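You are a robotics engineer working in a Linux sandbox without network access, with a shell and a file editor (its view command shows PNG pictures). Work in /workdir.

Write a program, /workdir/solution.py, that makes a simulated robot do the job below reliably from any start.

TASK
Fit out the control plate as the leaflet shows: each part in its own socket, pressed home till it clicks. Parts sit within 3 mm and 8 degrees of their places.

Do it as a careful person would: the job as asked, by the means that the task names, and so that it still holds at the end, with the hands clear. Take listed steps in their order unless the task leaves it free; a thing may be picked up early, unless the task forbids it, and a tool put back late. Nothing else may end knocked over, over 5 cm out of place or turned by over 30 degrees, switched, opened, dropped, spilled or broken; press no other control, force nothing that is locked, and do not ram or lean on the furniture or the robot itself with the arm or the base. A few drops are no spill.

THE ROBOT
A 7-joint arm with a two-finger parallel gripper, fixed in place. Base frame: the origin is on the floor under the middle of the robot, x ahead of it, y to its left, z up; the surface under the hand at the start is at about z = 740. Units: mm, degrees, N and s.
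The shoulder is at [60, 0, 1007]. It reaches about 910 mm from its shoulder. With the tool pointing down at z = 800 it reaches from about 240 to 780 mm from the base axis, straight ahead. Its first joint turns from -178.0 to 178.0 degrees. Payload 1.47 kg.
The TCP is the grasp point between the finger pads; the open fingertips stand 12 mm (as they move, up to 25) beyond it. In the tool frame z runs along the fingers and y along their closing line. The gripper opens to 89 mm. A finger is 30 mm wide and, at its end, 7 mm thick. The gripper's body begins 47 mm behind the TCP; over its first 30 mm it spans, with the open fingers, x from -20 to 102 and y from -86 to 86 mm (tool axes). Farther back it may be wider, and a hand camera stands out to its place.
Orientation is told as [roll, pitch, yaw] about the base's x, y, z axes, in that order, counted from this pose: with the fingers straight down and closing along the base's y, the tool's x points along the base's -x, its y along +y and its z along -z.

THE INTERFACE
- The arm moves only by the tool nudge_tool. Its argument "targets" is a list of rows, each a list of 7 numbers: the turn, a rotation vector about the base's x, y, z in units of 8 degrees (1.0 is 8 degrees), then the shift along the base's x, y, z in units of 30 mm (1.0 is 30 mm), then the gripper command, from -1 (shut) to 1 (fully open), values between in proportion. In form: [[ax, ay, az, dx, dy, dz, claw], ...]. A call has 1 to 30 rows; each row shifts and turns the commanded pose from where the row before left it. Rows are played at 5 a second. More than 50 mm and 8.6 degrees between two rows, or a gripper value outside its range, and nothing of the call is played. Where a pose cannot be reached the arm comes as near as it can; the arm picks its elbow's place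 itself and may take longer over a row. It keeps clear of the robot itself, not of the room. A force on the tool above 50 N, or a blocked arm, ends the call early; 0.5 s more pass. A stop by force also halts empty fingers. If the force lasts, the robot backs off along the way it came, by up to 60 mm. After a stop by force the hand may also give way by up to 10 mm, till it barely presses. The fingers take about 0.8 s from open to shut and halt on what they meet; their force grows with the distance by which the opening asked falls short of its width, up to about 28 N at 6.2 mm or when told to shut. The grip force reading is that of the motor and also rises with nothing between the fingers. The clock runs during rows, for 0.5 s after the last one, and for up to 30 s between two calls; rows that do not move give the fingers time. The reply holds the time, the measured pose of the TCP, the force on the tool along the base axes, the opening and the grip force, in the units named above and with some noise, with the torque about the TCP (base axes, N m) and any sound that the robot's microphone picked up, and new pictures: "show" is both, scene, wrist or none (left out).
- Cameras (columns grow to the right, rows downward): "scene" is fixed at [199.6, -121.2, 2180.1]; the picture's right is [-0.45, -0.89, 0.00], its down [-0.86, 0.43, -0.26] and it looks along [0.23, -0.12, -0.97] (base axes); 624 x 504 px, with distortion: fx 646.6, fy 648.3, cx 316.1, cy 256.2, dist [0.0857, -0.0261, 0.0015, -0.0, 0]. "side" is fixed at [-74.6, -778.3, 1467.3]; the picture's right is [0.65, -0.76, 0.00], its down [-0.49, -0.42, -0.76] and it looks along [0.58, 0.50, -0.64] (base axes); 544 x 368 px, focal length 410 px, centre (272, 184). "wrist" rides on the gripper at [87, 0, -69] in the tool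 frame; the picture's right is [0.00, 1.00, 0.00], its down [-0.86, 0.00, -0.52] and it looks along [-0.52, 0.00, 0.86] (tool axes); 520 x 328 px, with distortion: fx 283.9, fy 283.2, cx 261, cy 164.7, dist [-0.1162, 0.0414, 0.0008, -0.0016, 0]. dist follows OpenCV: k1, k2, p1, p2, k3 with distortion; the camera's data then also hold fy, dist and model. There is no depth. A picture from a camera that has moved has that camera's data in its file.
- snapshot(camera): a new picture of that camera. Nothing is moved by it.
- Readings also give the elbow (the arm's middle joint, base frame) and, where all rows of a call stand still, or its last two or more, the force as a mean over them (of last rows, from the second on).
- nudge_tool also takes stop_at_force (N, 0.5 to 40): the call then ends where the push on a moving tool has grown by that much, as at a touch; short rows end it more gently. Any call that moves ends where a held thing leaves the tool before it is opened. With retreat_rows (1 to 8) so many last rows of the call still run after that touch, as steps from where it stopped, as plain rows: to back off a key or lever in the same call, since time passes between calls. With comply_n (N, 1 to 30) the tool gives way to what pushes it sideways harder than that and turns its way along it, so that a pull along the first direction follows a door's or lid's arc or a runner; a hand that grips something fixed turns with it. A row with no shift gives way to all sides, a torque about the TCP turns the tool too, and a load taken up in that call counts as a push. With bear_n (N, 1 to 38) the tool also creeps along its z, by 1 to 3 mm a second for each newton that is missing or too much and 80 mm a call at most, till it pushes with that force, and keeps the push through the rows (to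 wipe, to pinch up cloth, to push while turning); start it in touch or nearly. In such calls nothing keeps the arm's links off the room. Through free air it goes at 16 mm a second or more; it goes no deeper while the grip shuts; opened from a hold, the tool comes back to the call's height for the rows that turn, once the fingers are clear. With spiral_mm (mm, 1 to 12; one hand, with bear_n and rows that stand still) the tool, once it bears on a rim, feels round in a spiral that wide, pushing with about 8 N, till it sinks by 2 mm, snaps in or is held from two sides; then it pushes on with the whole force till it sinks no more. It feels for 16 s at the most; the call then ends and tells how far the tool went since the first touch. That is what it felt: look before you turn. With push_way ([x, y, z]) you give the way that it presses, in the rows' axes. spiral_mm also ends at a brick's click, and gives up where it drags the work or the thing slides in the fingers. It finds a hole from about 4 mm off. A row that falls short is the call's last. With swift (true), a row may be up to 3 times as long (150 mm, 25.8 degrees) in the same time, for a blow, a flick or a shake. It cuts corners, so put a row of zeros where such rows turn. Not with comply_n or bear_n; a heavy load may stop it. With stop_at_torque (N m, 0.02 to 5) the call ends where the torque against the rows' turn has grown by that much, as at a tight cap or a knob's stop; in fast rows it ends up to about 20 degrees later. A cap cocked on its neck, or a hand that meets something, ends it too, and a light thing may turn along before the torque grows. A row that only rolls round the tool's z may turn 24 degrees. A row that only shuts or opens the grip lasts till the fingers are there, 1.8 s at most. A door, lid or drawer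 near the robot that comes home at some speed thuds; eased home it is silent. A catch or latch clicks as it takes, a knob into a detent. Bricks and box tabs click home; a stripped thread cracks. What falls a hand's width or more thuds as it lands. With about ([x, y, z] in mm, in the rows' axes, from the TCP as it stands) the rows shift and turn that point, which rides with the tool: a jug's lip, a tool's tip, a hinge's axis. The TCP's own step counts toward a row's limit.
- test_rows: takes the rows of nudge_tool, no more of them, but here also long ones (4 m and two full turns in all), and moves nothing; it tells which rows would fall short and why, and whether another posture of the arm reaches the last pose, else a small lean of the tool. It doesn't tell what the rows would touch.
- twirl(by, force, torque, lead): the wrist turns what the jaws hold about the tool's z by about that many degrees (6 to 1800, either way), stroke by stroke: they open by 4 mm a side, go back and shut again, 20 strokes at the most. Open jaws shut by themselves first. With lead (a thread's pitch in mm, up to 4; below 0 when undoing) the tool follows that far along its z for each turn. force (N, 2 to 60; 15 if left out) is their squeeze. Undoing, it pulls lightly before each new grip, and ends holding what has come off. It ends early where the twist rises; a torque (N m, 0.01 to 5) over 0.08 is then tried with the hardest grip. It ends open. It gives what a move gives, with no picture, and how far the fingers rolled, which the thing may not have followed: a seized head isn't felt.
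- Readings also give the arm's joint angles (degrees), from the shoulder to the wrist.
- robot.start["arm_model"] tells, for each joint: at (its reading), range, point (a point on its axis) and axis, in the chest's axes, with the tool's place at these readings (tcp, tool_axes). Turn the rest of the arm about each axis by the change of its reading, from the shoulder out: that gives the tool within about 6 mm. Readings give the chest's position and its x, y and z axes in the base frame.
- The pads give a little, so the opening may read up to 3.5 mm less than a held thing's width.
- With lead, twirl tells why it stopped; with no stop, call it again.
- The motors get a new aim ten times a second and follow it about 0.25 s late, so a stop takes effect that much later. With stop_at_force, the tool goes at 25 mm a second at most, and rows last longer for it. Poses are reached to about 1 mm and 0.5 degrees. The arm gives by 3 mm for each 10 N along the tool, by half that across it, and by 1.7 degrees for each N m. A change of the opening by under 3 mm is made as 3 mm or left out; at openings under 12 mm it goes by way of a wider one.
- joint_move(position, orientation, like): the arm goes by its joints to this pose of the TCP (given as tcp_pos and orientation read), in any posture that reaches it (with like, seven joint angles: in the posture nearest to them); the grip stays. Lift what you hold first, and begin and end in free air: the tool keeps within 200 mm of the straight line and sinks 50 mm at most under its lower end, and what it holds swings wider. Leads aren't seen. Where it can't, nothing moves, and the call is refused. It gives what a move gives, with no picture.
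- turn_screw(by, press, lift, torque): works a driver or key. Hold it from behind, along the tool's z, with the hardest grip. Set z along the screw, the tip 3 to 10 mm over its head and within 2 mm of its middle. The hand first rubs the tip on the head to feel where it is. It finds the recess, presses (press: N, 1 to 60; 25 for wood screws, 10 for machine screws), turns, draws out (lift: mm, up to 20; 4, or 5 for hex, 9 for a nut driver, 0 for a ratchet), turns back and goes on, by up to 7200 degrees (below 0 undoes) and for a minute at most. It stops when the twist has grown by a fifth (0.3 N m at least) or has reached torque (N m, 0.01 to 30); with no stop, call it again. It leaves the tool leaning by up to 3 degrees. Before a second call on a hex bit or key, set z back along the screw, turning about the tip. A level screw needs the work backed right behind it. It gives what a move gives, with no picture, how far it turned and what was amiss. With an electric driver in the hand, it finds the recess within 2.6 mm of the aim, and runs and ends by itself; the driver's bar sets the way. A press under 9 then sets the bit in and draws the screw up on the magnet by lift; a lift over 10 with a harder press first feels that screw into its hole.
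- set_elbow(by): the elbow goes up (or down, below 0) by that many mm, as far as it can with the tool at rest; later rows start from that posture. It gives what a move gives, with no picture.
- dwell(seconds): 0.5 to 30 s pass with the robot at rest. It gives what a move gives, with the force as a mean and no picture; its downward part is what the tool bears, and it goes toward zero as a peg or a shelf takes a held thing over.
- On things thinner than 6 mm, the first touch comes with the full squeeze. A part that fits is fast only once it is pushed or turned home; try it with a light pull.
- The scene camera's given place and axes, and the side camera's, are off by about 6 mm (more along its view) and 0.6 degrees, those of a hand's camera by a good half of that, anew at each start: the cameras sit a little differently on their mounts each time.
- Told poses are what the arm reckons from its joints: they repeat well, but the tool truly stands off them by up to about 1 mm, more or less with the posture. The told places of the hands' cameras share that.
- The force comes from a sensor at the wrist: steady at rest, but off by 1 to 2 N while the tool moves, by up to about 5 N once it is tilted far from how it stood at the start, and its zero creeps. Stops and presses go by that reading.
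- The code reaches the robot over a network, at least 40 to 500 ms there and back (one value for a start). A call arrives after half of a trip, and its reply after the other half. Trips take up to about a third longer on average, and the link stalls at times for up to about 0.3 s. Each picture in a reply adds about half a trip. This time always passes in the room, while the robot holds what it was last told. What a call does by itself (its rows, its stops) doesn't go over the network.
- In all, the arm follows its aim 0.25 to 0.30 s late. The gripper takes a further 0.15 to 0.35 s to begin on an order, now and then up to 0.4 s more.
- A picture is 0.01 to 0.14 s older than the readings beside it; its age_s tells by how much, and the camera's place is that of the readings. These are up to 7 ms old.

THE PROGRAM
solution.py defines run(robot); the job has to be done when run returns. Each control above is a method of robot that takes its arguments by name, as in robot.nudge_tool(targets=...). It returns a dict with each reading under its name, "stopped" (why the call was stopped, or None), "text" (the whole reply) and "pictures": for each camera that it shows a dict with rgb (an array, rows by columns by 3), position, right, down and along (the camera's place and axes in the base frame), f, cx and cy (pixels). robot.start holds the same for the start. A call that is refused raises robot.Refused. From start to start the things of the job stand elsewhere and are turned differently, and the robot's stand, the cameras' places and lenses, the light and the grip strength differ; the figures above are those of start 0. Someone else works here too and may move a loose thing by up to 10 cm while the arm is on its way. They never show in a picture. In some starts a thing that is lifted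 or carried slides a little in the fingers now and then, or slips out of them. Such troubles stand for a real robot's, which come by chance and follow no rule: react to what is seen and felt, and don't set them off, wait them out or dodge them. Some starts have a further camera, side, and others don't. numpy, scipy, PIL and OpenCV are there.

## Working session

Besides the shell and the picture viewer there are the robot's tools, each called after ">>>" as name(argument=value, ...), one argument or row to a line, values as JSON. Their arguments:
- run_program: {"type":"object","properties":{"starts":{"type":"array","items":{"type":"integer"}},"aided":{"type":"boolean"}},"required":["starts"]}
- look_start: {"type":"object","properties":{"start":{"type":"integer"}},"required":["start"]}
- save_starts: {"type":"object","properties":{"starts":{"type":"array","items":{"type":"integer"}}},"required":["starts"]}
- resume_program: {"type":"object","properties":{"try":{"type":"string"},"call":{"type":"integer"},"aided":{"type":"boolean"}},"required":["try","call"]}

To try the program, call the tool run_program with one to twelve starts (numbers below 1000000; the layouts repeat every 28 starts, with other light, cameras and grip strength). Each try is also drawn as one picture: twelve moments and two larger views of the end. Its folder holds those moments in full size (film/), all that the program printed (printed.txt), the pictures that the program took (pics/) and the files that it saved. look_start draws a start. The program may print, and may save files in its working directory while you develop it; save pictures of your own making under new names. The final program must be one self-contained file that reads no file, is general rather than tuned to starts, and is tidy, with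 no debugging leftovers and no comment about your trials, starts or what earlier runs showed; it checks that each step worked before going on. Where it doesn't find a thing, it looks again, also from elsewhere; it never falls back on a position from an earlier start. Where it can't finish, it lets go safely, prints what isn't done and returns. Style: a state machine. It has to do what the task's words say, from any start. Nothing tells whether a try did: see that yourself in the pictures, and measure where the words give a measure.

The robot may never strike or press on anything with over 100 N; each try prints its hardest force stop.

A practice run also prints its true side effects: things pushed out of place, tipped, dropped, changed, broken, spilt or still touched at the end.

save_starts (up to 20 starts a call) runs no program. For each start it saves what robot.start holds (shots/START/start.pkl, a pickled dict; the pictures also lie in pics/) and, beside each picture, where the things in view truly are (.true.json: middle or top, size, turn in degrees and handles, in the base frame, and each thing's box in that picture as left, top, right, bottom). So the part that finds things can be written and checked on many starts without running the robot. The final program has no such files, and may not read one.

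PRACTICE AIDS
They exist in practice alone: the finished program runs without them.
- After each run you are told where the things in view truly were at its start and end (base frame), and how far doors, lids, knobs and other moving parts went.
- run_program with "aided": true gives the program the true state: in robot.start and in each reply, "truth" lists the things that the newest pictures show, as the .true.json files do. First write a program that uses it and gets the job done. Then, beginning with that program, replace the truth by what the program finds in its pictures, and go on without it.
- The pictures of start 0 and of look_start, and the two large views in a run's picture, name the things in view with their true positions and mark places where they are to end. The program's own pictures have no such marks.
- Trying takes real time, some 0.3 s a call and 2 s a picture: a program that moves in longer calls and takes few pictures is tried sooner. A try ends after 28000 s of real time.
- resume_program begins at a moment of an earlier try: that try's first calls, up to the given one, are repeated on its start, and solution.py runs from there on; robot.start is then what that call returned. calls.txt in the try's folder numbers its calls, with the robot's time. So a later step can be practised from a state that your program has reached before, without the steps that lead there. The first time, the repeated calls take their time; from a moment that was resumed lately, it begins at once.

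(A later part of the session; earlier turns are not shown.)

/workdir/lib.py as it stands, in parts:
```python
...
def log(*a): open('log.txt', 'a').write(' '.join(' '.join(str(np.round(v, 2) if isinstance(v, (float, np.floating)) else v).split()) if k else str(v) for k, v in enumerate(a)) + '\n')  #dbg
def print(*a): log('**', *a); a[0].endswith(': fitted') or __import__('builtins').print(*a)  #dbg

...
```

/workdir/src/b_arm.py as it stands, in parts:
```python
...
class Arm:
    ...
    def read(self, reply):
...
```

```bash
cd /workdir && cat src/i_find.py
```

```text
# ------------------------------------------------------------------ finding things in pictures

ON_BENCH = (6, 6, 0.3, 0.2, 0.2, 10)
ANYHOW = (4, 4, 4, 10, 10, 10)


def silhouettes(view, boxes, grow=0.0):
    """The pixels that boxes cover."""
    mask = np.zeros((view.height, view.width), np.uint8)
    for at, halves in boxes:
        local = apply(inverse(view.pose) @ at, shell(-halves - grow, halves + grow, 45))
        local = local[(local[:, 2] > 5) & (np.hypot(local[:, 0], local[:, 1]) < 3 * local[:, 2])]
        if len(local) > 2:
            cv2.fillConvexPoly(mask, cv2.convexHull(view.pixels(local).round().astype(np.int32)), 1)
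    return mask > 0


def scenery_likeness(view, scenery):
    """How well each pixel agrees with what the (model, pose) pairs would show at or next to it."""
    grid = np.stack(np.meshgrid(np.arange(0.5, view.width, 2), np.arange(0.5, view.height, 2)), -1)
    paints = trace(view, scenery, grid.reshape(-1, 2))[2].reshape(grid.shape[:2]).astype(np.uint8)
    paints = cv2.resize(paints, (view.width, view.height), interpolation=cv2.INTER_NEAREST)
    alike = np.zeros(paints.shape)
    for paint in np.unique(paints):
        near = cv2.dilate((paints == paint).astype(np.uint8), np.ones((3, 3))) > 0
        seen = view.tone[near]
        alike[near] = np.maximum(alike[near], likeness(seen, PAINT_RGB[paint], 0.35, 1.1) if paint else bench_likeness(seen))
    return alike


class Sight:
    """A view in which things are sought by their colours, against the bench or the scenery given.
    The fingers, and the boxes given, hide part of it."""

    def __init__(self, view, hiding=(), grow=1.5, scenery=None):
        self.view, self.layers = view, {}
        hidden = silhouettes(view, hiding, grow)
        for model, at in view.screens:
            for corners, _ in model.pieces:
                outline = cv2.convexHull(view.project(apply(at, corners)).round().astype(np.int32))
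                cv2.fillConvexPoly(hidden.view(np.uint8), outline, 1)
        self.shown = 1 - cv2.dilate(hidden.astype(np.float32), np.ones((3, 3)))
        self.ground = bench_likeness(view.tone) if scenery is None else scenery_likeness(view, scenery)
        self.stack = np.dstack([view.tone, self.ground]).astype(np.float32)

    def likeness(self, seen, paint, darkest, brightest):
        """As `likeness`, allowing for a strong colour that is brighter than the camera can tell."""
        rgb = PAINT_RGB[paint]
        clipped = np.minimum(rgb, 255 * PAINT_RGB[0] / self.view.bench)
        clipped = np.where(rgb.min(-1, keepdims=True) < 110, clipped, rgb)
        alike = likeness(seen, rgb, darkest, brightest)
        return alike if (clipped == rgb).all() else np.maximum(alike, likeness(seen, clipped, 0.85, 1.15))

    def layer(self, paint):
        """How much more each pixel looks like a paint than like the background."""
        if paint not in self.layers:
            darkest = 0.9 if PAINTS[paint] == "clear" else 0.8 * shade(paint, 0)
            self.layers[paint] = (self.likeness(self.view.tone, paint, darkest, 1.2) - self.ground) * self.shown
        return self.layers[paint]

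    def blobs(self, model, bench):
        """Patches that have a model's colours and about its size: (pixel, area, place on the bench)."""
        _, _, paints, areas = model.skin
        shares = np.bincount(paints, areas) / areas.sum()
        own = np.max([self.layer(paint) for paint in np.flatnonzero(shares > 0.03)], axis=0) > 0.3
        main = self.layer(shares.argmax()) > 0.3
        if PAINTS[shares.argmax()] == "clear":
            own |= self.layer(PAINTS.index("white")) > 0.3
        own = cv2.morphologyEx(own.astype(np.uint8), cv2.MORPH_CLOSE, np.ones((3, 3)))
        own = cv2.morphologyEx(own, cv2.MORPH_OPEN, np.ones((3, 3)))
        count, labels, stats, centres = cv2.connectedComponentsWithStats(own, connectivity=4)
        size = np.sort(model.high - model.low)
        places = self.view.on_plane(centres, bench + size[0] / 2)
        local = apply(inverse(self.view.pose), places)
        area = stats[:, 4] * local[:, 2] ** 3 / np.linalg.norm(local, axis=1) / self.view.f.prod()
        good = (area > 0.25 * size[0] * size[1]) & (area < 2.4 * size[1] * size[2]) & (np.arange(count) > 0)
        good &= np.bincount(labels[main], minlength=count) > 0.15 * stats[:, 4]
        return [(centres[k], stats[k, 4], places[k]) for k in np.flatnonzero(good)]

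    def spread(self, model, poses):
        """For each pose and point of the skin: its pixel, its shade, the area it shows with,
        and how much it differs from the bench."""
        points, normals, paints, areas = model.skin
        relative = inverse(self.view.pose) @ poses
        local = points @ relative[:, :3, :3].transpose(0, 2, 1) + relative[:, None, :3, 3]
        facing = -(normals @ relative[:, :3, :3].transpose(0, 2, 1) * local).sum(2)
        shown = areas * np.maximum(facing, 0) * self.view.f.prod() / np.maximum(local[..., 2], 20) ** 3
        light = shade(paints, poses[:, 2, :3] @ normals.T)
        differs = np.where((paints == PAINTS.index("clear")) & (light < 0.85), 0.15, 1.0)
        return self.view.pixels(local), light, shown, differs

    def agreement(self, model, pixels, light, shown, differs, blob_area=0):
        """From 0 to 1: how well the picture's colours bear out each pose."""
        seen, paints = self.view.sample(pixels, self.stack), model.skin[2]
        visible = self.view.sample(pixels, self.shown) * self.view.inside(pixels)
        alike = self.likeness(seen, paints, 0.8 * self.view.light * light ** 1.6, np.minimum(1.35 * light, 1.2))
        if paints[0] == PAINTS.index("clear"):
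            alike = np.maximum(alike, 0.8 * self.likeness(seen, PAINTS.index("white"), 0.8, 1.2))
        gain = (shown * visible * differs * (alike - 0.7 * seen[..., 3])).sum(1)
        return gain / np.maximum((shown * differs * (0.3 + 0.7 * visible)).sum(1), blob_area + 1e-6)

    def score(self, model, poses, whole=False):
        """The agreement for each pose; if `whole`, a pose that covers less of the picture scores less."""
        pixels, light, shown, differs = self.spread(model, np.array(poses))
        return self.agreement(model, pixels, light, shown, differs, whole * (shown * differs).sum(1).max())

    def poses_on(self, thing, blob, rests, room, step=10):
        """The poses in which a thing may make a blob, with their scores, the best first."""
        centre, area, place = blob
        poses = np.array([room.resting(thing.model, place[:2], turn(Z, yaw) @ rest) for rest in rests
                          for yaw in range(0, thing.alike if rest[2, 2] > 0.9 else 360, step)])
        pixels, light, shown, differs = self.spread(thing.model, poses)
        weights = (shown * differs)[..., None]
        offset = centre - (pixels * weights).sum(1) / weights.sum(1)
        nudges = 0.06 * np.sqrt(area) * np.array([(0, 0), (1, 1), (1, -1), (-1, 1), (-1, -1)])
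        scores = np.array([self.agreement(thing.model, pixels + (offset + n)[:, None], light, shown, differs, area)
                           for n in nudges])
        for at, shift in zip(poses, offset + nudges[scores.argmax(0)]):
            middle = apply(at, thing.model.middle)
            at[:3, 3] += self.view.on_plane(self.view.project(middle) + shift, middle[2]) - middle
        return [(scores[:, k].max(), poses[k]) for k in np.argsort(-scores.max(0))]


class Chart:
    """The bench from above, pieced together from views."""

    CELL = 5.0

    def __init__(self, sights, bench):
        self.sights, self.bench = sights, bench
        self.cells = np.stack(np.meshgrid(np.arange(120, 1100, self.CELL), np.arange(-950, 950, self.CELL),
                                          indexing="ij"), -1)
        seen, shown = self.gather(0)
        votes = (shown & (seen[..., 3] > 0.5)).sum(0)
        self.clear = cv2.morphologyEx((votes > 0).astype(np.uint8), cv2.MORPH_OPEN, np.ones((3, 3)))
        self.clear = cv2.morphologyEx(self.clear, cv2.MORPH_CLOSE, np.ones((3, 3)))
        _, labels, stats, _ = cv2.connectedComponentsWithStats(self.clear, connectivity=4)
        rows, columns = np.nonzero(labels == 1 + stats[1:, 4].argmax())
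        corners = cv2.boxPoints(cv2.minAreaRect(np.column_stack([columns, rows]).astype(np.float32)))
        self.top = cv2.fillConvexPoly(np.zeros_like(self.clear), corners.round().astype(np.int32), 1)
        self.on_top = cv2.distanceTransform(np.pad(self.top, 1), cv2.DIST_L2, 3)[1:-1, 1:-1] * self.CELL
        self.tall = np.zeros_like(self.clear)

    def gather(self, height):
        """What each view shows of the cells at a height over the bench, and whether it shows them."""
        points = np.dstack([self.cells, np.full(self.cells.shape[:2], self.bench + height)])
        seen, shown = [], []
        for sight in self.sights:
            local = apply(inverse(sight.view.pose), points)
            pixels = sight.view.pixels(local)
            seen.append(sight.view.sample(pixels, sight.stack))
            shown.append(sight.view.inside(pixels) & (local[..., 2] > 0) & (sight.view.sample(pixels, sight.shown) > 0.9))
        return np.array(seen), np.array(shown)

    def cell(self, places):
        index = np.round((places[..., :2] - self.cells[0, 0]) / self.CELL).astype(int)
        return tuple(np.clip(index, 0, np.array(self.top.shape) - 1).T)

    def inland(self, places):
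        """How far places are from the bench's edge."""
        return self.on_top[self.cell(places)]

    def holds(self, place):
        """Whether a place is on the bench and not under something tall."""
        return self.inland(place) > self.CELL and not self.tall[self.cell(place)]

    def plate_poses(self, model):
        """Where the plate, with bare bench around it, matches the views best."""
        seen, shown = self.gather(16)
        weights = shown * np.array([0.15 if s.view.tool is None else 1 for s in self.sights])[:, None, None]
        picture = (seen[..., :3] * weights[..., None]).sum(0) / (weights.sum(0)[..., None] + 1e-6) * (1, 3, 3)
        picture = cv2.GaussianBlur(picture.astype(np.float32), (0, 0), 1)
        grid = np.stack(np.meshgrid(*[np.arange(-38, 39) * self.CELL] * 2, [-1e5], indexing="ij"), -1)[:, :, 0]
        found = []
        for yaw in range(0, 360, 5):
            at = flat_pose(0, 0, 0, yaw)
            face = model.cast(at, 1e5 * Z, unit(grid.reshape(-1, 3)))[1].reshape(grid.shape[:2])
            pattern = PAINT_TONES[np.where(face < 0, 0, model.paints[face])] * np.float32((1, 3, 3))
            mask = (np.abs(grid @ at[:3, :2]) < (158, 103)).all(2).astype(np.float32)
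            misfit = cv2.matchTemplate(picture, cv2.GaussianBlur(pattern, (0, 0), 1), cv2.TM_SQDIFF, mask=mask) / mask.sum()
            misfit[self.on_top[38:-38, 38:-38] < 70] = np.inf
            row, column = np.unravel_index(misfit.argmin(), misfit.shape)
            found.append((misfit[row, column], flat_pose(*self.cells[row + 38, column + 38], self.bench, yaw)))
        return [at for _, at in sorted(found, key=lambda item: item[0])]

    def tall_boxes(self, boxes):
        """Boxes around all that covers the bench besides the given boxes: the leaflet, the bins."""
        blocked = (self.on_top > 10) & (self.clear == 0)
        for at, halves in boxes:
            blocked &= (np.abs((self.cells - at[:2, 3]) @ at[:2, :2]) > halves[:2] + 14).any(2)
        core = cv2.morphologyEx(blocked.astype(np.uint8), cv2.MORPH_OPEN, np.ones((15, 15)))
        blocked = cv2.morphologyEx(blocked.astype(np.uint8), cv2.MORPH_OPEN, np.ones((6, 6)), anchor=(2, 2))
        self.tall = blocked & cv2.dilate(core, np.ones((15, 15)))
        found = []
        for row in range(0, len(self.tall) - 2, 3):
            edges = np.flatnonzero(np.diff(self.tall[row:row + 3].max(0), prepend=0, append=0))
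            for a, b in edges.reshape(-1, 2):
                middle = (self.cells[row, a] + self.cells[row + 2, b - 1]) / 2
                found.append((pose((*middle, self.bench + 135)), np.array([1.5 * self.CELL, (b - a) * self.CELL / 2, 135])))
        return found

    def spots(self):
        """Places on the bare bench, well away from its edges."""
        return self.cells[::3, ::3][((self.on_top > 60) & (self.clear > 0))[::3, ::3]]


def sightings(thing, sights, room):
    """Where the views may show a thing lying as usual: (score, pose), the best first."""
    found = []
    for sight in sights:
        for blob in sight.blobs(thing.model, room.bench):
            if room.chart.holds(blob[2]):
                score, at = sight.poses_on(thing, blob, [thing.lies], room)[0]
                score = max(score, 0) * (0.75 if sight.view.tool is None else 1)
                found.append((score, blob[1] * score ** 3, at, apply(at, thing.model.middle)))
    groups = []
    for score, detail, at, middle in sorted(found, key=lambda item: -item[1]):
        group = next((g for g in groups if np.linalg.norm(g[2] - middle) < 25), None)
        if group is None:
            groups.append(([score], at, middle))
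        else:
            group[0].append(score)
    scored = [(max(scores) + 0.1 * min(sum(scores) - max(scores), 1.5), at) for scores, at, _ in groups]
    return sorted(scored, key=lambda item: -item[0])


def assign(things, sights, room, least=0.3):
    """Shares out the sightings among the things so that they agree best."""
    places, options = [], {}
    for row, thing in enumerate(things):
        for score, at in sightings(thing, sights, room):
            middle = apply(at, thing.model.middle)[:2]
            column = next((k for k, place in enumerate(places) if np.linalg.norm(place - middle) < 25), len(places))
            places += [middle] * (column == len(places))
            options.setdefault((row, column), (score, at))
    scores = np.zeros((len(things), len(places) + 1))
    for cell, (score, _) in options.items():
        scores[cell] = score if score > least else 0
    for row, column in zip(*linear_sum_assignment(scores, maximize=True)):
        if scores[row, column]:
            things[row].at = options[row, column][1]
            things[row].score = scores[row, column]  #dbg


def find_plate(room, views):
    """The best fit of the plate, with what is fitted on it, to the views."""
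    model = room.assembly()
    poses = room.chart.plate_poses(model)
    guesses = [poses[0], next(at for at in poses if gap(at, poses[0])[1] > 60)] + [room.plate] * (room.plate is not None)
    return max((fit(model, at, views, (10, 10, 2, 0.1, 0.1, 4), (5, 3, 1.5), spacing=4) for at in guesses),
               key=lambda found: found.support)


def take_stock(room, views):
    """Enters in the room the loose things and the obstacles that views from high above show."""
    def known_boxes():
        return [thing.box() for thing in room.known()]

    sights = [Sight(view, room.fixed_boxes()) for view in views]
    assign([holder for holder in room.holders if holder.at is None], sights, room, 0.45)
    card = next(part for part in room.parts if not part.stands)
    if card.at is None and not card.dropped and room.holders[0].at is not None:
        card.at = room.holders[0].at @ pose(CARD_IN_BLOCK)
    room.chart.tall_boxes([PLATE.box(room.plate)] + known_boxes())
    sights = [Sight(view, room.fixed_boxes() + known_boxes()) for view in views]
    assign([part for part in room.parts if part.at is None and (part.stands or part.dropped)], sights, room)
    room.fixtures = room.chart.tall_boxes([PLATE.box(room.plate)] + known_boxes())


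@dataclass
class Found:
    pose: np.ndarray
    support: float
    colour: float

    @property
    def merit(self):
        return self.support + self.colour

    @property
    def convincing(self):
        return self.support > 0.4 and self.colour > 0.4 and self.merit > 1.0


def same_turn(thing, a, b, within=25):
    """Whether two poses of a thing have, as far as can be seen, the same orientation."""
    return any(gap(a @ pose(rotation=turn(Z, spin)), b)[1] < within for spin in range(0, 360, thing.alike))


def colour_scores(model, poses, sights, whole=False):
    return np.mean([sight.score(model, poses, whole) for sight in sights], axis=0)


def varied(thing, at, shifts, turns):
    """Poses made by shifting a thing and turning it about its middle."""
    middle = apply(at, thing.model.middle)
    return [pose(middle + shift, spin) @ pose(-middle) @ at for shift in shifts for spin in turns]


def nearby(thing, at):
    shifts = [(dx, dy, 0) for dx in range(-8, 9, 4) for dy in range(-8, 9, 4)]
    return varied(thing, at, shifts, [turn(Z, spin) for spin in (0, -8, 8)])


def rolled_up(part, at):
    """The pose of a round part that lies on its side, rolled till its usual side is upward."""
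    if part.axis is None or abs(at[2, :3] @ part.axis) > 0.9:
        return at
    options = [at @ pose(part.model.middle, turn(part.axis, roll)) @ pose(-part.model.middle) for roll in range(360)]
    return max(options, key=lambda option: option[2, :3] @ (Z if part.axis is X else X))


def read_key(part, at, sights):
    """The pose turned about the part's own axis to agree with its label or pointer, where these show."""
    views = [sight.view for sight in sights if unit(sight.view.pose[:3, 3] - at[:3, 3]) @ at[:3, 2] > 0.55]
    if views and part.letters is not None:
        inked, blank = (sum(view.sample(view.project(apply(at, part.letters * (1, side, 1))), view.tone)[:, 0].mean()
                            for view in views) for side in (1, -1))
        read_key.margin = blank - inked  #dbg
        return at @ pose(rotation=turn(Z, 180 * (inked > blank + 0.03)))
    if views and part.axis is Z and part.alike == 360:
        turned = [at @ pose(rotation=turn(Z, spin)) for spin in range(0, 360, 4)]
        at = turned[colour_scores(part.model, turned, sights).argmax()]
        return fit(part.model, at, views, (0.5, 0.5, 0.3, 0.2, 0.2, 10), (2, 1.2, 1), at[:3, :3], 1.2).pose
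    return at


def refine(part, at, sights, spread=ON_BENCH, axes=np.eye(3), around=(), widths=(5, 2.5, 1.2)):
    """Fits a part's edges from a rough pose, and judges the result."""
    found = fit(part.model, at, [sight.view for sight in sights], spread, widths, axes, 1.8, around)
    return Found(found.pose, found.support, colour_scores(part.model, [found.pose], sights)[0])


def distinct(part, guesses, options, count, apart=6, turned=25):
    """Adds to the guesses the best of the scored options that differ from them."""
    options = sorted(options, key=lambda option: -option[0])
    for score, at in options:
        if len(guesses) >= count or score < max(0.2, options[0][0] - 0.2):
            break
        middle = apply(at, part.model.middle)
        if not any(np.linalg.norm(apply(other, part.model.middle) - middle) < apart and same_turn(part, at, other, turned)
                   for other in guesses):
            guesses.append(at)
    return guesses


def tumbles(part, sights, room, blobs):
    """Rough poses, with their scores, of a part that lies anyhow on other things and makes one of the blobs."""
    model, random = part.model, np.random.default_rng(0)
    turns = Rotation.random(900, random_state=0).as_matrix()

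    def scored(middles, rotations):
        poses = np.array([pose(middle - rotation @ model.middle, rotation) for middle, rotation in zip(middles, rotations)])
        return poses, colour_scores(model, poses, sights, whole=True)

    places = np.array([view.on_plane(pixel, room.bench + height) for view, pixel in blobs for height in range(8, 90, 7)])
    if not len(places):
        return []
    merit = scored(np.repeat(places, 12, axis=0), np.tile(turns[:12], (len(places), 1, 1)))[1].reshape(-1, 12).mean(1)
    first = places[merit.argmax()]
    second = places[np.where(np.linalg.norm(places - first, axis=1) > 30, merit, -1).argmax()]
    poses, scores = scored(np.repeat([first, second], len(turns), axis=0), np.tile(turns, (2, 1, 1)))
    for size in (1, 0.7, 0.4):
        best = np.repeat(poses[np.argsort(-scores)[:30]], 20, axis=0) if size == 1 else np.repeat(poses, 20, axis=0)
        noise = size * random.normal(size=(len(best), 6)) * (np.arange(len(best)) % 20 > 0)[:, None]
        poses, scores = scored(best[:, :3, :3] @ model.middle + best[:, :3, 3] + 3 * noise[:, :3],
                               Rotation.from_rotvec(0.15 * noise[:, 3:]).as_matrix() @ best[:, :3, :3])
        kept = scores.reshape(-1, 20).argmax(1) + np.arange(0, len(scores), 20)
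        poses, scores = poses[kept], scores[kept]
    return list(zip(scores, poses))


def locate(part, sights, room, reach):
    """The best pose for a part within reach of where it was, with a liking for the expected one.
    One that was dropped may lie on other things, which takes two views to tell."""
    scenery = room.scenery(part) if part.dropped else ()
    close = nearby(part, part.at)
    guesses = [part.at, close[colour_scores(part.model, close, sights).argmax()]]
    if not part.stands:
        guesses += [at @ pose(rotation=turn(Z, 180)) for at in guesses]
    rests = [rest for rest in part.rests() if part.stands or abs(rest[2, 2]) < 0.5]
    blobs = [(sight, blob) for sight in sights for blob in sight.blobs(part.model, room.bench)
             if np.linalg.norm(blob[2][:2] - part.at[:2, 3]) < reach]
    options = [option for sight, blob in blobs for option in sight.poses_on(part, blob, rests, room)]
    results = [refine(part, at, sights, around=scenery) for at in distinct(part, guesses, options, 13)]
    if part.dropped and len(sights) > 1:
        seat = room.plate @ part.seat
        guesses = [shifted(seat, Z * part.depth * share) @ pose(rotation=turn(Z, spin))
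                   for share in (0.3, 1) for spin in (0, 180) if gap(seat, part.at)[0] < reach]
        options = tumbles(part, sights, room, [(sight.view, blob[0]) for sight, blob in blobs])
        results += [refine(part, at, sights, ANYHOW, around=scenery, widths=(5, 3, 2, 1.2))
                    for at in guesses + distinct(part, [], options, 10, 5, 18)]

    def liking(found):
        usual = found.pose[2, :3] @ part.lies[2] > 0.9 and not part.dropped
        expected = part.known and same_turn(part, found.pose, part.at)
        lowest, level = apply(found.pose, part.model.hull)[:, 2].min() - room.bench, np.abs(found.pose[2, :3]).max() > 0.9999
        return (found.merit + 0.07 * usual + 0.1 * expected - 0.04 * (found.pose[2, 2] < -0.9)
                + 0.08 * (level and abs(lowest) < 1) + 0.05 * min(lowest + 2, 0))

    results.sort(key=liking, reverse=True)
    locate.results = results  #dbg
    results[0].pose = rolled_up(part, read_key(part, results[0].pose, sights))
    return results[0]


def confirm(part, sight, room):
    """The part's pose where it is still about where it was measured, else the best one around there."""
    found = refine(part, part.at, [sight], (2, 2, 0.3, 0.2, 0.2, 3), around=room.scenery(part) if part.dropped else (),
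                   widths=(3, 1.5, 1))
    locate.results = [found]  #dbg
    if found.convincing and found.support > 0.55 or (part.dropped and found.support > 0.45 and found.colour > 0.2):
        return Found(read_key(part, found.pose, [sight]), max(found.support, 0.55), max(found.colour, 0.55))
    return locate(part, [sight], room, 130)


def locate_in_hand(part, at, sight, room):
    """The pose of a held part, which may have slid along the pads or turned between them."""
    axes = sight.view.tool[:3, :3]
    shifts = [axes @ (dx, 0, dz) for dx in range(-12, 13, 3) for dz in range(-9, 16, 3)]
    poses = varied(part, at, shifts, [turn(axes[:, 1], pitch) for pitch in range(-32, 33, 8)])
    guesses = distinct(part, [at], list(zip(sight.score(part.model, poses), poses)), 9, 3.5, 9)
    results = [refine(part, guess, [sight], (2.5, 0.3, 2, 0.5, 4, 0.5), axes, [(PLATE, room.plate)], (4, 2.5, 1.5, 1))
               for guess in guesses]
    return max(results, key=lambda found: 1.4 * found.support + 0.6 * found.colour - 0.007 * sum(gap(found.pose, at)))


def seating(part, seat, sights, room):
    """How high a part stands over its seat and how far it leans, with the fit that tells so."""
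    around = [(PLATE, room.plate)] + [(other.model, other.at) for other in room.fitted() if other is not part]
    results = [refine(part, shifted(seat, Z * height), sights, (0.5, 0.5, 3, 3, 3, 1.5), around=around, widths=(4, 2, 1))
               for height in (0, 3.5, part.depth)]
    found = max(results, key=lambda found: found.merit - 0.01 * (found.pose[2, 3] - seat[2, 3]))
    return found.pose[2, 3] - seat[2, 3], angle_between(found.pose[:3, 2] if part.axis is not X else
                                                        np.cross(found.pose[:3, 0], seat[:3, 1]), Z), found


def notice_moves(room, sight, without):
    """Updates the things that a view shows elsewhere than they were; tells whether there were any."""
    loose = [thing for thing in room.known(without) if thing.stands and not thing.fitted]
    unseen = [thing for thing in loose if sight.score(thing.model, nearby(thing, thing.at)).max() < 0.35]
    rest = Sight(sight.view, room.fixed_boxes() + [thing.box() for thing in room.known() if thing not in unseen], 5)
    moved = False
    for thing in unseen:
        for score, at in sightings(thing, [rest], room)[:1]:
            if score > 0.62 and np.linalg.norm(at[:2, 3] - thing.at[:2, 3]) < 140:
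                log("  noticed", thing.name, at[:3, 3] - thing.at[:3, 3], score)  #dbg
                thing.at, thing.known, moved = at, False, True
    return moved
```

```bash
cd /workdir && ls; ls runs; ls runs/012_start5 | head -30; cat tsurvey.py tplan.py sv.py tfit.py x_truth.py meas.py
```

```text
build.py
calib0.py
cl.py
col0.py
col1.py
crop2.py
crops.py
lay.py
lay2.py
lib.py
log.txt
mcard.py
meas.py
mfuse.py
mont.py
mount15.npy
mparts.py
mplate.py
ortho.py
pics
plate15.pkl
runs
shots
solution.py
src
src_v1
start0
sv.py
t.py
tfit.py
th.py
th2.py
tloc.py
tplan.py
tsurvey.py
x1.py
x2.py
x3.py
x4.py
x5.py
x6.py
x_common.py
x_truth.py
002_start1
004_start0
005_start15
006_start24
007_start15
008_start1
008_start25
009_start1
010_start22
010_start5
011_start10
011_start16
011_start2
011_start23
012_start2
012_start22
012_start5
calls.txt
film
film.png
log.txt
pics
printed.txt
solution.py
v001_survey_scene.pkl
v002_survey_wrist.pkl
v003_survey_wrist.pkl
v004_survey_wrist.pkl
v005_survey_scene.pkl
v006_survey_wrist.pkl
v007_survey_wrist.pkl
v008_survey_wrist.pkl
v009_plate_wrist.pkl
v010_plate_wrist.pkl
v011_plate_wrist.pkl
v012_plate_wrist.pkl
v013_plate_wrist.pkl
v014_plate_wrist.pkl
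v015_find_control-box.pkl
v016_approach_control-box.pkl
v017_held_control-box.pkl
v018_check_control-box.pkl
v019_find_flame-card.pkl
v020_key_flame-card.pkl
v021_approach_flame-card.pkl
v022_find_flame-card.pkl
v023_key_flame-card.pkl
from meas import *
import json
exec(open('x_truth.py').read())
def views_of(src):
    if src.isdigit():
        st=pickle.load(open(f'shots/{src}/start.pkl','rb')); T=pose(st['tcp_pos'],Rotation.from_euler('xyz',st['orientation'],degrees=True).as_matrix()@TOOL_DOWN)
        P=[dict(st['pictures']['scene'],tool=None),dict(st['pictures']['wrist'],tool=T,opening=88.8)]; s=int(src)
    else: P=load(src)[:8]; s=int(src.split('start')[1])%28
    things=[]
    for f in glob.glob(f'shots/{s}/pics/*.true.json'): things+=json.load(open(f))['things']
    if not src.isdigit(): things=[t for p in P for t in p.get('truth') or []] or things
    V=[]
    for p in P:
        v=View(p,p['tool'])
        if p['tool'] is not None: v.screens=[(fingers_model(p['opening']),p['tool'])]
        V.append(v)
    return V,things
ims=[]
for src in sys.argv[1:]:
    V,things=views_of(src); t0=time.time(); room=Room(None); chart=Chart([Sight(v) for v in V],740.); F=find_plate(chart,[v for v in V if v.tool is not None or src.isdigit()]); room.plate=F.pose; t1=time.time()
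    take_stock(room,V,chart); t=[t for t in things if t['name']=='control plate'][0]
    out=[f'plate {F.support:.2f}/{np.linalg.norm(F.pose[:2,3]-t["centre"][:2]):.0f}/{wrap(heading(F.pose[:3,0])-t["yaw"]):.0f}']
    for p in room.holders+room.parts:
        c=[t for t in things if t['name']==(p.name if p in room.holders else truth_name(p))]; nm=''.join(w[:2] for w in p.name.split())
        if p.at is None: out.append(nm+' MISSING'); continue
        if not c: out.append(f'{nm} {getattr(p,"score",0):.2f}/?'); continue
        m=apply(p.at,p.model.middle); t=min(c,key=lambda t:np.linalg.norm(m[:2]-t['centre'][:2])); d=np.linalg.norm(m[:2]-t['centre'][:2])
        a=abs(wrap(heading((p.at[:3,:3]@p.lies.T)[:,0])-t['yaw'],p.alike)) if p.alike>30 else 0
        out.append(f'{nm} {getattr(p,"score",0):.2f}'+(f'/{d:.0f}mm' if d>5 else '')+(f'/{a:.0f}d' if a>10 else ''))
    print(src[-8:],' '.join(out),'| %.0f+%.0fs'%(t1-t0,time.time()-t1),flush=True)
    s=chart.sights[0]; g=np.dstack([chart.cells,np.full(chart.cells.shape[:2],740.)]); im=s.view.sample(s.view.project(g),s.view.rgb)[:,:,::-1].copy()
    im[chart.top==0]//=2; im[(chart.clear==0)&(chart.top>0),2]=200; im[chart.tall>0,0]=255; im[chart.tall>0,2]=255
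    im=cv2.resize(im,None,fx=2,fy=2)
    for b,h in [t.box() for t in room.known()]+[PLATE.box(room.plate)]:
        u=(apply(b,shell(-h,h,999))[:,:2]-chart.cells[0,0])/2.5; cv2.polylines(im,[cv2.convexHull(u[:,::-1].round().astype(np.int32))],True,(0,255,0))
    ims.append(im[::-1,::-1])
mont(ims[:6],2,1 if len(ims)<5 else .8,'/tmp/m.png')
from lib import *
import json,glob,sys
exec(open('x_truth.py').read())
def lean(T): return int(round(np.degrees(np.arctan2(T[2,0],-T[2,2]))))
for s in map(int,sys.argv[1:]):
    st=pickle.load(open(f'shots/{s}/start.pkl','rb')); K=Kinematics(st); room=Room(K); things=[]
    for f in glob.glob(f'shots/{s}/pics/*.true.json'): things+=json.load(open(f))['things']
    truth_room(room,things); room.fixtures.pop(); out=[]; t0=time.time(); worst=0
    for p in room.parts:
        if p.at is None: out.append('?'); p.at=room.plate@p.seat; continue
        seq=''
        for k in range(4):
            t1=time.time(); m=Planner(room,p).plan(); worst=max(worst,time.time()-t1)
            if m is None: seq+='FAIL'; break
            seq+=('F'+(str(lean(p.at@m.hand)) if lean(p.at@m.hand) else '') if m.fits else f'{lean(p.at@m.hand)}>{lean(m.goal@m.hand)},'); p.at=m.goal
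            if m.fits: break
        p.at=room.plate@p.seat; out.append(seq)
    print(s,' '.join(out),'| %.0fs %.1f'%(time.time()-t0,worst),flush=True)
# sv.py RUN out scale cols x0,y0,x1,y1|- N N N ... : montage of saved views
import sys,glob,pickle,cv2,numpy as np
from mont import mont
run,out,sc,cols,box=sys.argv[1:6]
ims=[]
for n in sys.argv[6:]:
    f=glob.glob(f'runs/{run}/v{int(n):03d}_*')[0]; im=pickle.load(open(f,'rb'))['rgb'][:,:,::-1]
    if box!='-': b=list(map(int,box.split(','))); im=im[b[1]:b[3],b[0]:b[2]]
    im=(255*(im/255.)**.8).astype(np.uint8)
    im=cv2.resize(im,None,fx=float(sc),fy=float(sc),interpolation=cv2.INTER_CUBIC)
    cv2.putText(im,f.split('/')[-1][:-4],(3,12),0,.42,(0,255,255),1); ims.append(im)
mont(ims,int(cols),1,out)
# tfit.py RUN N... : heights of fitted parts in saved views
from meas import *
for n in sys.argv[2:]:
    f=glob.glob(f'runs/{sys.argv[1]}/v{int(n):03d}_*')[0]; p=pickle.load(open(f,'rb'))
    v=View(p,p['tool'],p['mount'],p['colour']); v.screens=[(fingers_model(p['opening']),p['tool'])]
    parts=leaflet_parts(); st={s[0]:s for s in p['state']}
    pl=fit(PLATE,p['plate'],[v],(1.5,1.5,.6,.1,.1,.3),(3,1.5,1),spacing=3).pose
    out=[]
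    for q in parts:
        if st[q.name][3]:
            r=max((fit(q.model,shifted(pl@q.seat,Z*h),[v],(.3,.3,3,1,1,1),(3,1.5,1),around=[(PLATE,pl)]+[(o.model,pl@o.seat) for o in parts if o is not q and st[o.name][3]]) for h in (0,3)),key=lambda r:r.support)
            if r.points>40: out.append(f'{q.name}:{(r.pose-pl@q.seat)[2,3]:.1f}({r.support:.2f})')
    print(n,*out)
def truth_name(p): return p.name.replace(' plug',' terminal plug').replace(' lens',' lamp lens') if 'fuse ' not in p.name or 'cover' in p.name else 'ceramic fuse'
def truth_pose(p,t,bench=740):
    R=turn(Z,t['yaw'])
    if t['tilt']>45: R=R@(turn(Y,-90) if 'relay' in p.name else turn(X,90))
    T=pose(np.array(t['centre'])-R@p.model.middle,R); T[2,3]+=t['foot_top_z'][0]-740+bench-apply(T,p.model.hull)[:,2].min(); return T
def truth_room(room,things):
    seen={}
    for t in things: seen[(t['name'],tuple(t['centre']))]=t
    things=list(seen.values()); room.fixtures=[]
    for t in things:
        if t['name']=='control plate' and room.plate is None: room.plate=flat_pose(*t['centre'][:2],740,t['yaw'])
        if t['name'] in('plug block','fuse cradle'): room.fixtures.append((flat_pose(*t['centre'],t['yaw']),np.array(t['size'])/2))
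    for p in room.parts:
        c=[t for t in things if t['name']==truth_name(p)]
        if c: p.at=truth_pose(p,c[0],room.bench); things.remove(c[0])
    pts=np.array([p.at[:2,3] for p in room.parts if p.at is not None])
    room.spots=np.array([(x,y) for x in np.arange(300,760,15.) for y in np.arange(pts[:,1].min(),pts[:,1].max(),15.)])
    far=pts[pts[:,0]>770]; y=room.plate[1,3]
    room.fixtures.append((pose((900,y,870)),np.array([110,170,130.])))
from calib0 import *
from mont import mont
def mkview(p,m=np.eye(4)):
    v=View(p,p['tool'],m); v.screens=[(fingers_model(p['opening']),p['tool'])]; return v
def draw(model,at,v,sc=3,box=None,around=(),gam=.7,screens=False):
    o=Outline(model,at,v,2,2.5,around)
    if box is None and len(o.points): box=np.r_[np.maximum(o.pixels.min(0)-12,0),o.pixels.max(0)+12].astype(int)
    if box is None: box=[0,0,v.width,v.height]
    im=v.rgb[box[1]:box[3],box[0]:box[2],::-1]; im=(255*(im/255.)**gam).astype(np.uint8)
    if sc>20: sc=sc/max(im.shape[:2])
    im=cv2.resize(im,None,fx=sc,fy=sc,interpolation=cv2.INTER_CUBIC)
    if len(o.points):
      for u,s in zip(o.pixels,o.support()): cv2.circle(im,tuple((((u-box[:2]+.5)*sc-.5)*16).round().astype(int)),16,(0,255,0) if s>.4 else (0,0,255),-1,cv2.LINE_AA,4)
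    return im
def measure(build,par,sets,widths=(3,2,1.5,1,1,.8),fixed=(),spread=(20,20,.2,.05,.05,10),sp=1.5,sig=2.):
    """sets: list of [pose, views]; fits the free parameters and the poses"""
    par=dict(par); names=[n for n in par if n not in fixed]; n=len(names); tot=np.zeros(n+6*len(sets)); start=[s[0] for s in sets]
    pr=np.r_[np.full(n,1/sig**2),np.tile(stiffness(spread),len(sets))]
    for width in widths:
        M=Model(build(par)); D=np.array([(np.vstack([q[0] for q in build({**par,k:par[k]+.01})])-M.corners)/.01 for k in names])
        O=[];L=[]
        for i,(at,views) in enumerate(sets):
            for v in views:
                o=Outline(M,at,v,np.ceil(2.2*width+1),sp)
                if not len(o.points): continue
                d=D[:,o.ends[:,0]]*(1-o.share)+D[:,o.ends[:,1]]*o.share
                l=np.zeros((len(o.points),len(tot))); l[:,:n]=np.einsum('pij,ij->ip',d,o.gradient@at[:3,:3]); l[:,n+6*i:n+6*i+6]=o.lever(pose(at[:3,3]))
                # each view may sway
                O.append(o);L.append(l)
        step=np.zeros(len(tot)); sw=np.zeros((len(O),3))
        for w in np.geomspace(width,.6*width,8):
            A=np.diag(pr); b=-pr*(tot+step); keep=[]
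            for j,(o,l) in enumerate(zip(O,L)):
                g=o.gradient; off,f=o.pull(l@step+g@sw[j],w)
                C=np.linalg.inv((g.T*f)@g+np.eye(3)/.06**2); Bm=(l.T*f)@g; c=g.T@(f*off)-sw[j]/.06**2
                A+=(l.T*f)@l-Bm@C@Bm.T; b+=l.T@(f*off)-Bm@C@c; keep.append((C,Bm,c))
            dx=np.linalg.solve(A,b); step+=dx
            for j,(C,Bm,c) in enumerate(keep): sw[j]+=C@(c-Bm.T@dx)
        tot+=step
        for k,s in zip(names,step): par[k]+=s
        for i,s in enumerate(sets): fr=pose(start[i][:3,3]); s[0]=fr@twist(tot[n+6*i:n+6*i+6])@inverse(fr)@start[i]
    sd=np.sqrt(np.diag(np.linalg.inv(A)))
    print('  '.join(f'{k}={par[k]:.2f}'+('?' if s>.15 else '') for k,s in zip(names,sd)))
    return par
```

View /workdir/start0/pics/000_scene.png

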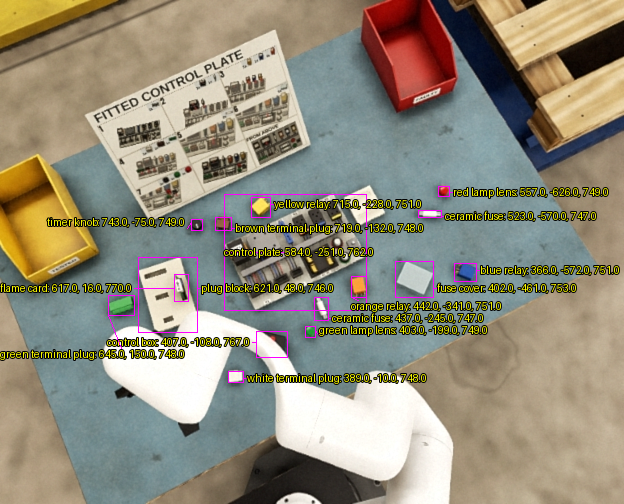

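```bash
cd /workdir && cat > /tmp/drift.py <<'E'
import re,glob,numpy as np,pickle,sys
for d in sys.argv[1:]:
    L=open(d+'/log.txt').read().split('\n'); name=''
    pl=[l for l in L if 'calib' in l][0]
    xy=np.array(re.findall(r'\[([^\]]*)\]',pl)[1].split(),float)[:2]; r=xy/np.linalg.norm(xy); t=np.array([-r[1],r[0]])
    for l in L:
        if ' INSERT ' in l: name=l.split('INSERT')[1]
        if re.match(r'\s+(ready|pushed|again|spiral)',l):
            v=[np.array(x.split(),float) for x in re.findall(r'\[([^\]]*)\]',l)]
            k=l.split()[0]
            if k=='ready': print(f'\n{d[-7:]:8s}{name:14s} ready r{v[0][:2]@r:5.1f} t{v[0][:2]@t:5.1f}',end='')
            else: print(f' | {k} r{v[0][:2]@r:5.1f} t{v[0][:2]@t:5.1f} z{v[0][2]:5.1f} F r{v[1][:2]@r:3.0f} t{v[1][:2]@t:3.0f} z{v[1][2]:3.0f} {l.split("]")[-1][:3]}',end='')
E
python3 /tmp/drift.py runs/012_start5 runs/012_start2 runs/012_start22
```

```text
_start5  control box   ready r  0.1 t  0.2 | pushed r  0.2 t -0.2 z  0.8 F r -0 t -0 z  0  1
_start5  flame card    ready r -0.5 t -0.9 | pushed r  1.0 t -0.7 z  7.5 F r -0 t  0 z  3  0
_start5  flame card    ready r  0.2 t  0.5 | spiral r  2.2 t  0.2 z  3.6 F r -7 t  1 z  8  No | pushed r  2.2 t  0.2 z  3.6 F r -7 t  1 z  8  0 | again r  2.1 t  0.0 z  0.8 F r-13 t  1 z 20  1
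_start5  orange relay  ready r  0.1 t  0.4 | pushed r  0.2 t -0.2 z  0.2 F r -1 t -1 z  1  1
_start5  blue relay    ready r  0.5 t  0.2 | pushed r  0.5 t  0.6 z  0.5 F r  0 t  0 z  1  1
_start5  yellow relay  ready r -0.5 t -0.5 | pushed r  0.1 t -0.7 z -0.0 F r -1 t -0 z  1  1
_start2  control box   ready r  0.0 t  0.0 | pushed r  0.3 t  0.0 z  0.1 F r -0 t  0 z  0  1
_start2  flame card    ready r  0.3 t -0.2 | pushed r  0.7 t -0.3 z  0.6 F r -1 t  0 z  0  1
_start2  orange relay  ready r  0.2 t -0.4 | pushed r  0.2 t -0.2 z  0.5 F r -1 t  0 z  1  1
_start2  blue relay    ready r -0.3 t -0.4 | pushed r  0.7 t -0.1 z  0.1 F r -1 t  0 z  2  1
_start2  yellow relay  ready r -0.8 t  0.2 | pushed r  0.6 t -0.1 z  0.3 F r -6 t  0 z 18  1
_start2  green plug    ready r  0.5 t  0.2 | pushed r  0.8 t  0.0 z  0.7 F r -0 t  0 z  1  1
_start2  brown plug    ready r -0.1 t  0.3 | pushed r  0.5 t -0.0 z  0.1 F r  0 t  0 z  2  1
_start2  white plug    ready r -0.4 t  0.7 | pushed r  1.1 t  0.3 z  0.8 F r -0 t  1 z  3  1
_start2  fuse 1        ready r  0.1 t -0.1 | pushed r  0.7 t  0.2 z  4.0 F r -1 t  1 z  2  0 | again r  0.8 t  0.2 z  2.1 F r-10 t  3 z 25  0
_start2  fuse 2        ready r -0.2 t -0.1 | pushed r  0.9 t  0.7 z  2.6 F r -1 t  1 z  2  0 | again r  0.7 t  0.6 z  2.7 F r -1 t  2 z  3  0
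_start2  fuse cover    ready r  0.1 t -0.0 | pushed r  0.3 t -0.5 z  2.0 F r -2 t  2 z  3  0 | again r  0.2 t -0.9 z  1.8 F r -2 t  2 z  3  0
start22  control box   ready r -0.6 t  0.5 | pushed r  0.1 t  0.3 z  0.3 F r -7 t -1 z 16  1
start22  flame card    ready r  0.1 t  0.1 | pushed r  1.2 t  0.1 z  0.5 F r -5 t  1 z 14  1
start22  orange relay  ready r  0.6 t -0.6 | pushed r  0.6 t -0.1 z  0.4 F r  3 t -0 z -6  1
start22  blue relay    ready r -0.5 t  0.1 | pushed r  0.2 t -0.4 z -0.5 F r -4 t  0 z 13  1
start22  yellow relay  ready r -0.4 t -0.4 | pushed r  0.7 t -0.5 z -0.1 F r -6 t  1 z 15  1
start22  green plug    ready r -0.6 t  0.4 | pushed r  0.0 t  0.7 z  0.3 F r -0 t -0 z  1  1
start22  brown plug    ready r -0.3 t  0.6 | pushed r  0.4 t -0.8 z -1.3 F r -7 t -1 z 15  1
start22  fuse 1        ready r  0.2 t -0.3 | pushed r -0.1 t -0.2 z -0.4 F r -1 t -0 z -0  1
start22  fuse 2        ready r  0.5 t  0.6 | pushed r  0.1 t  0.4 z  4.2 F r -0 t -1 z -1  0 | again r  0.3 t -0.0 z  0.7 F r -9 t  0 z 20  0
```

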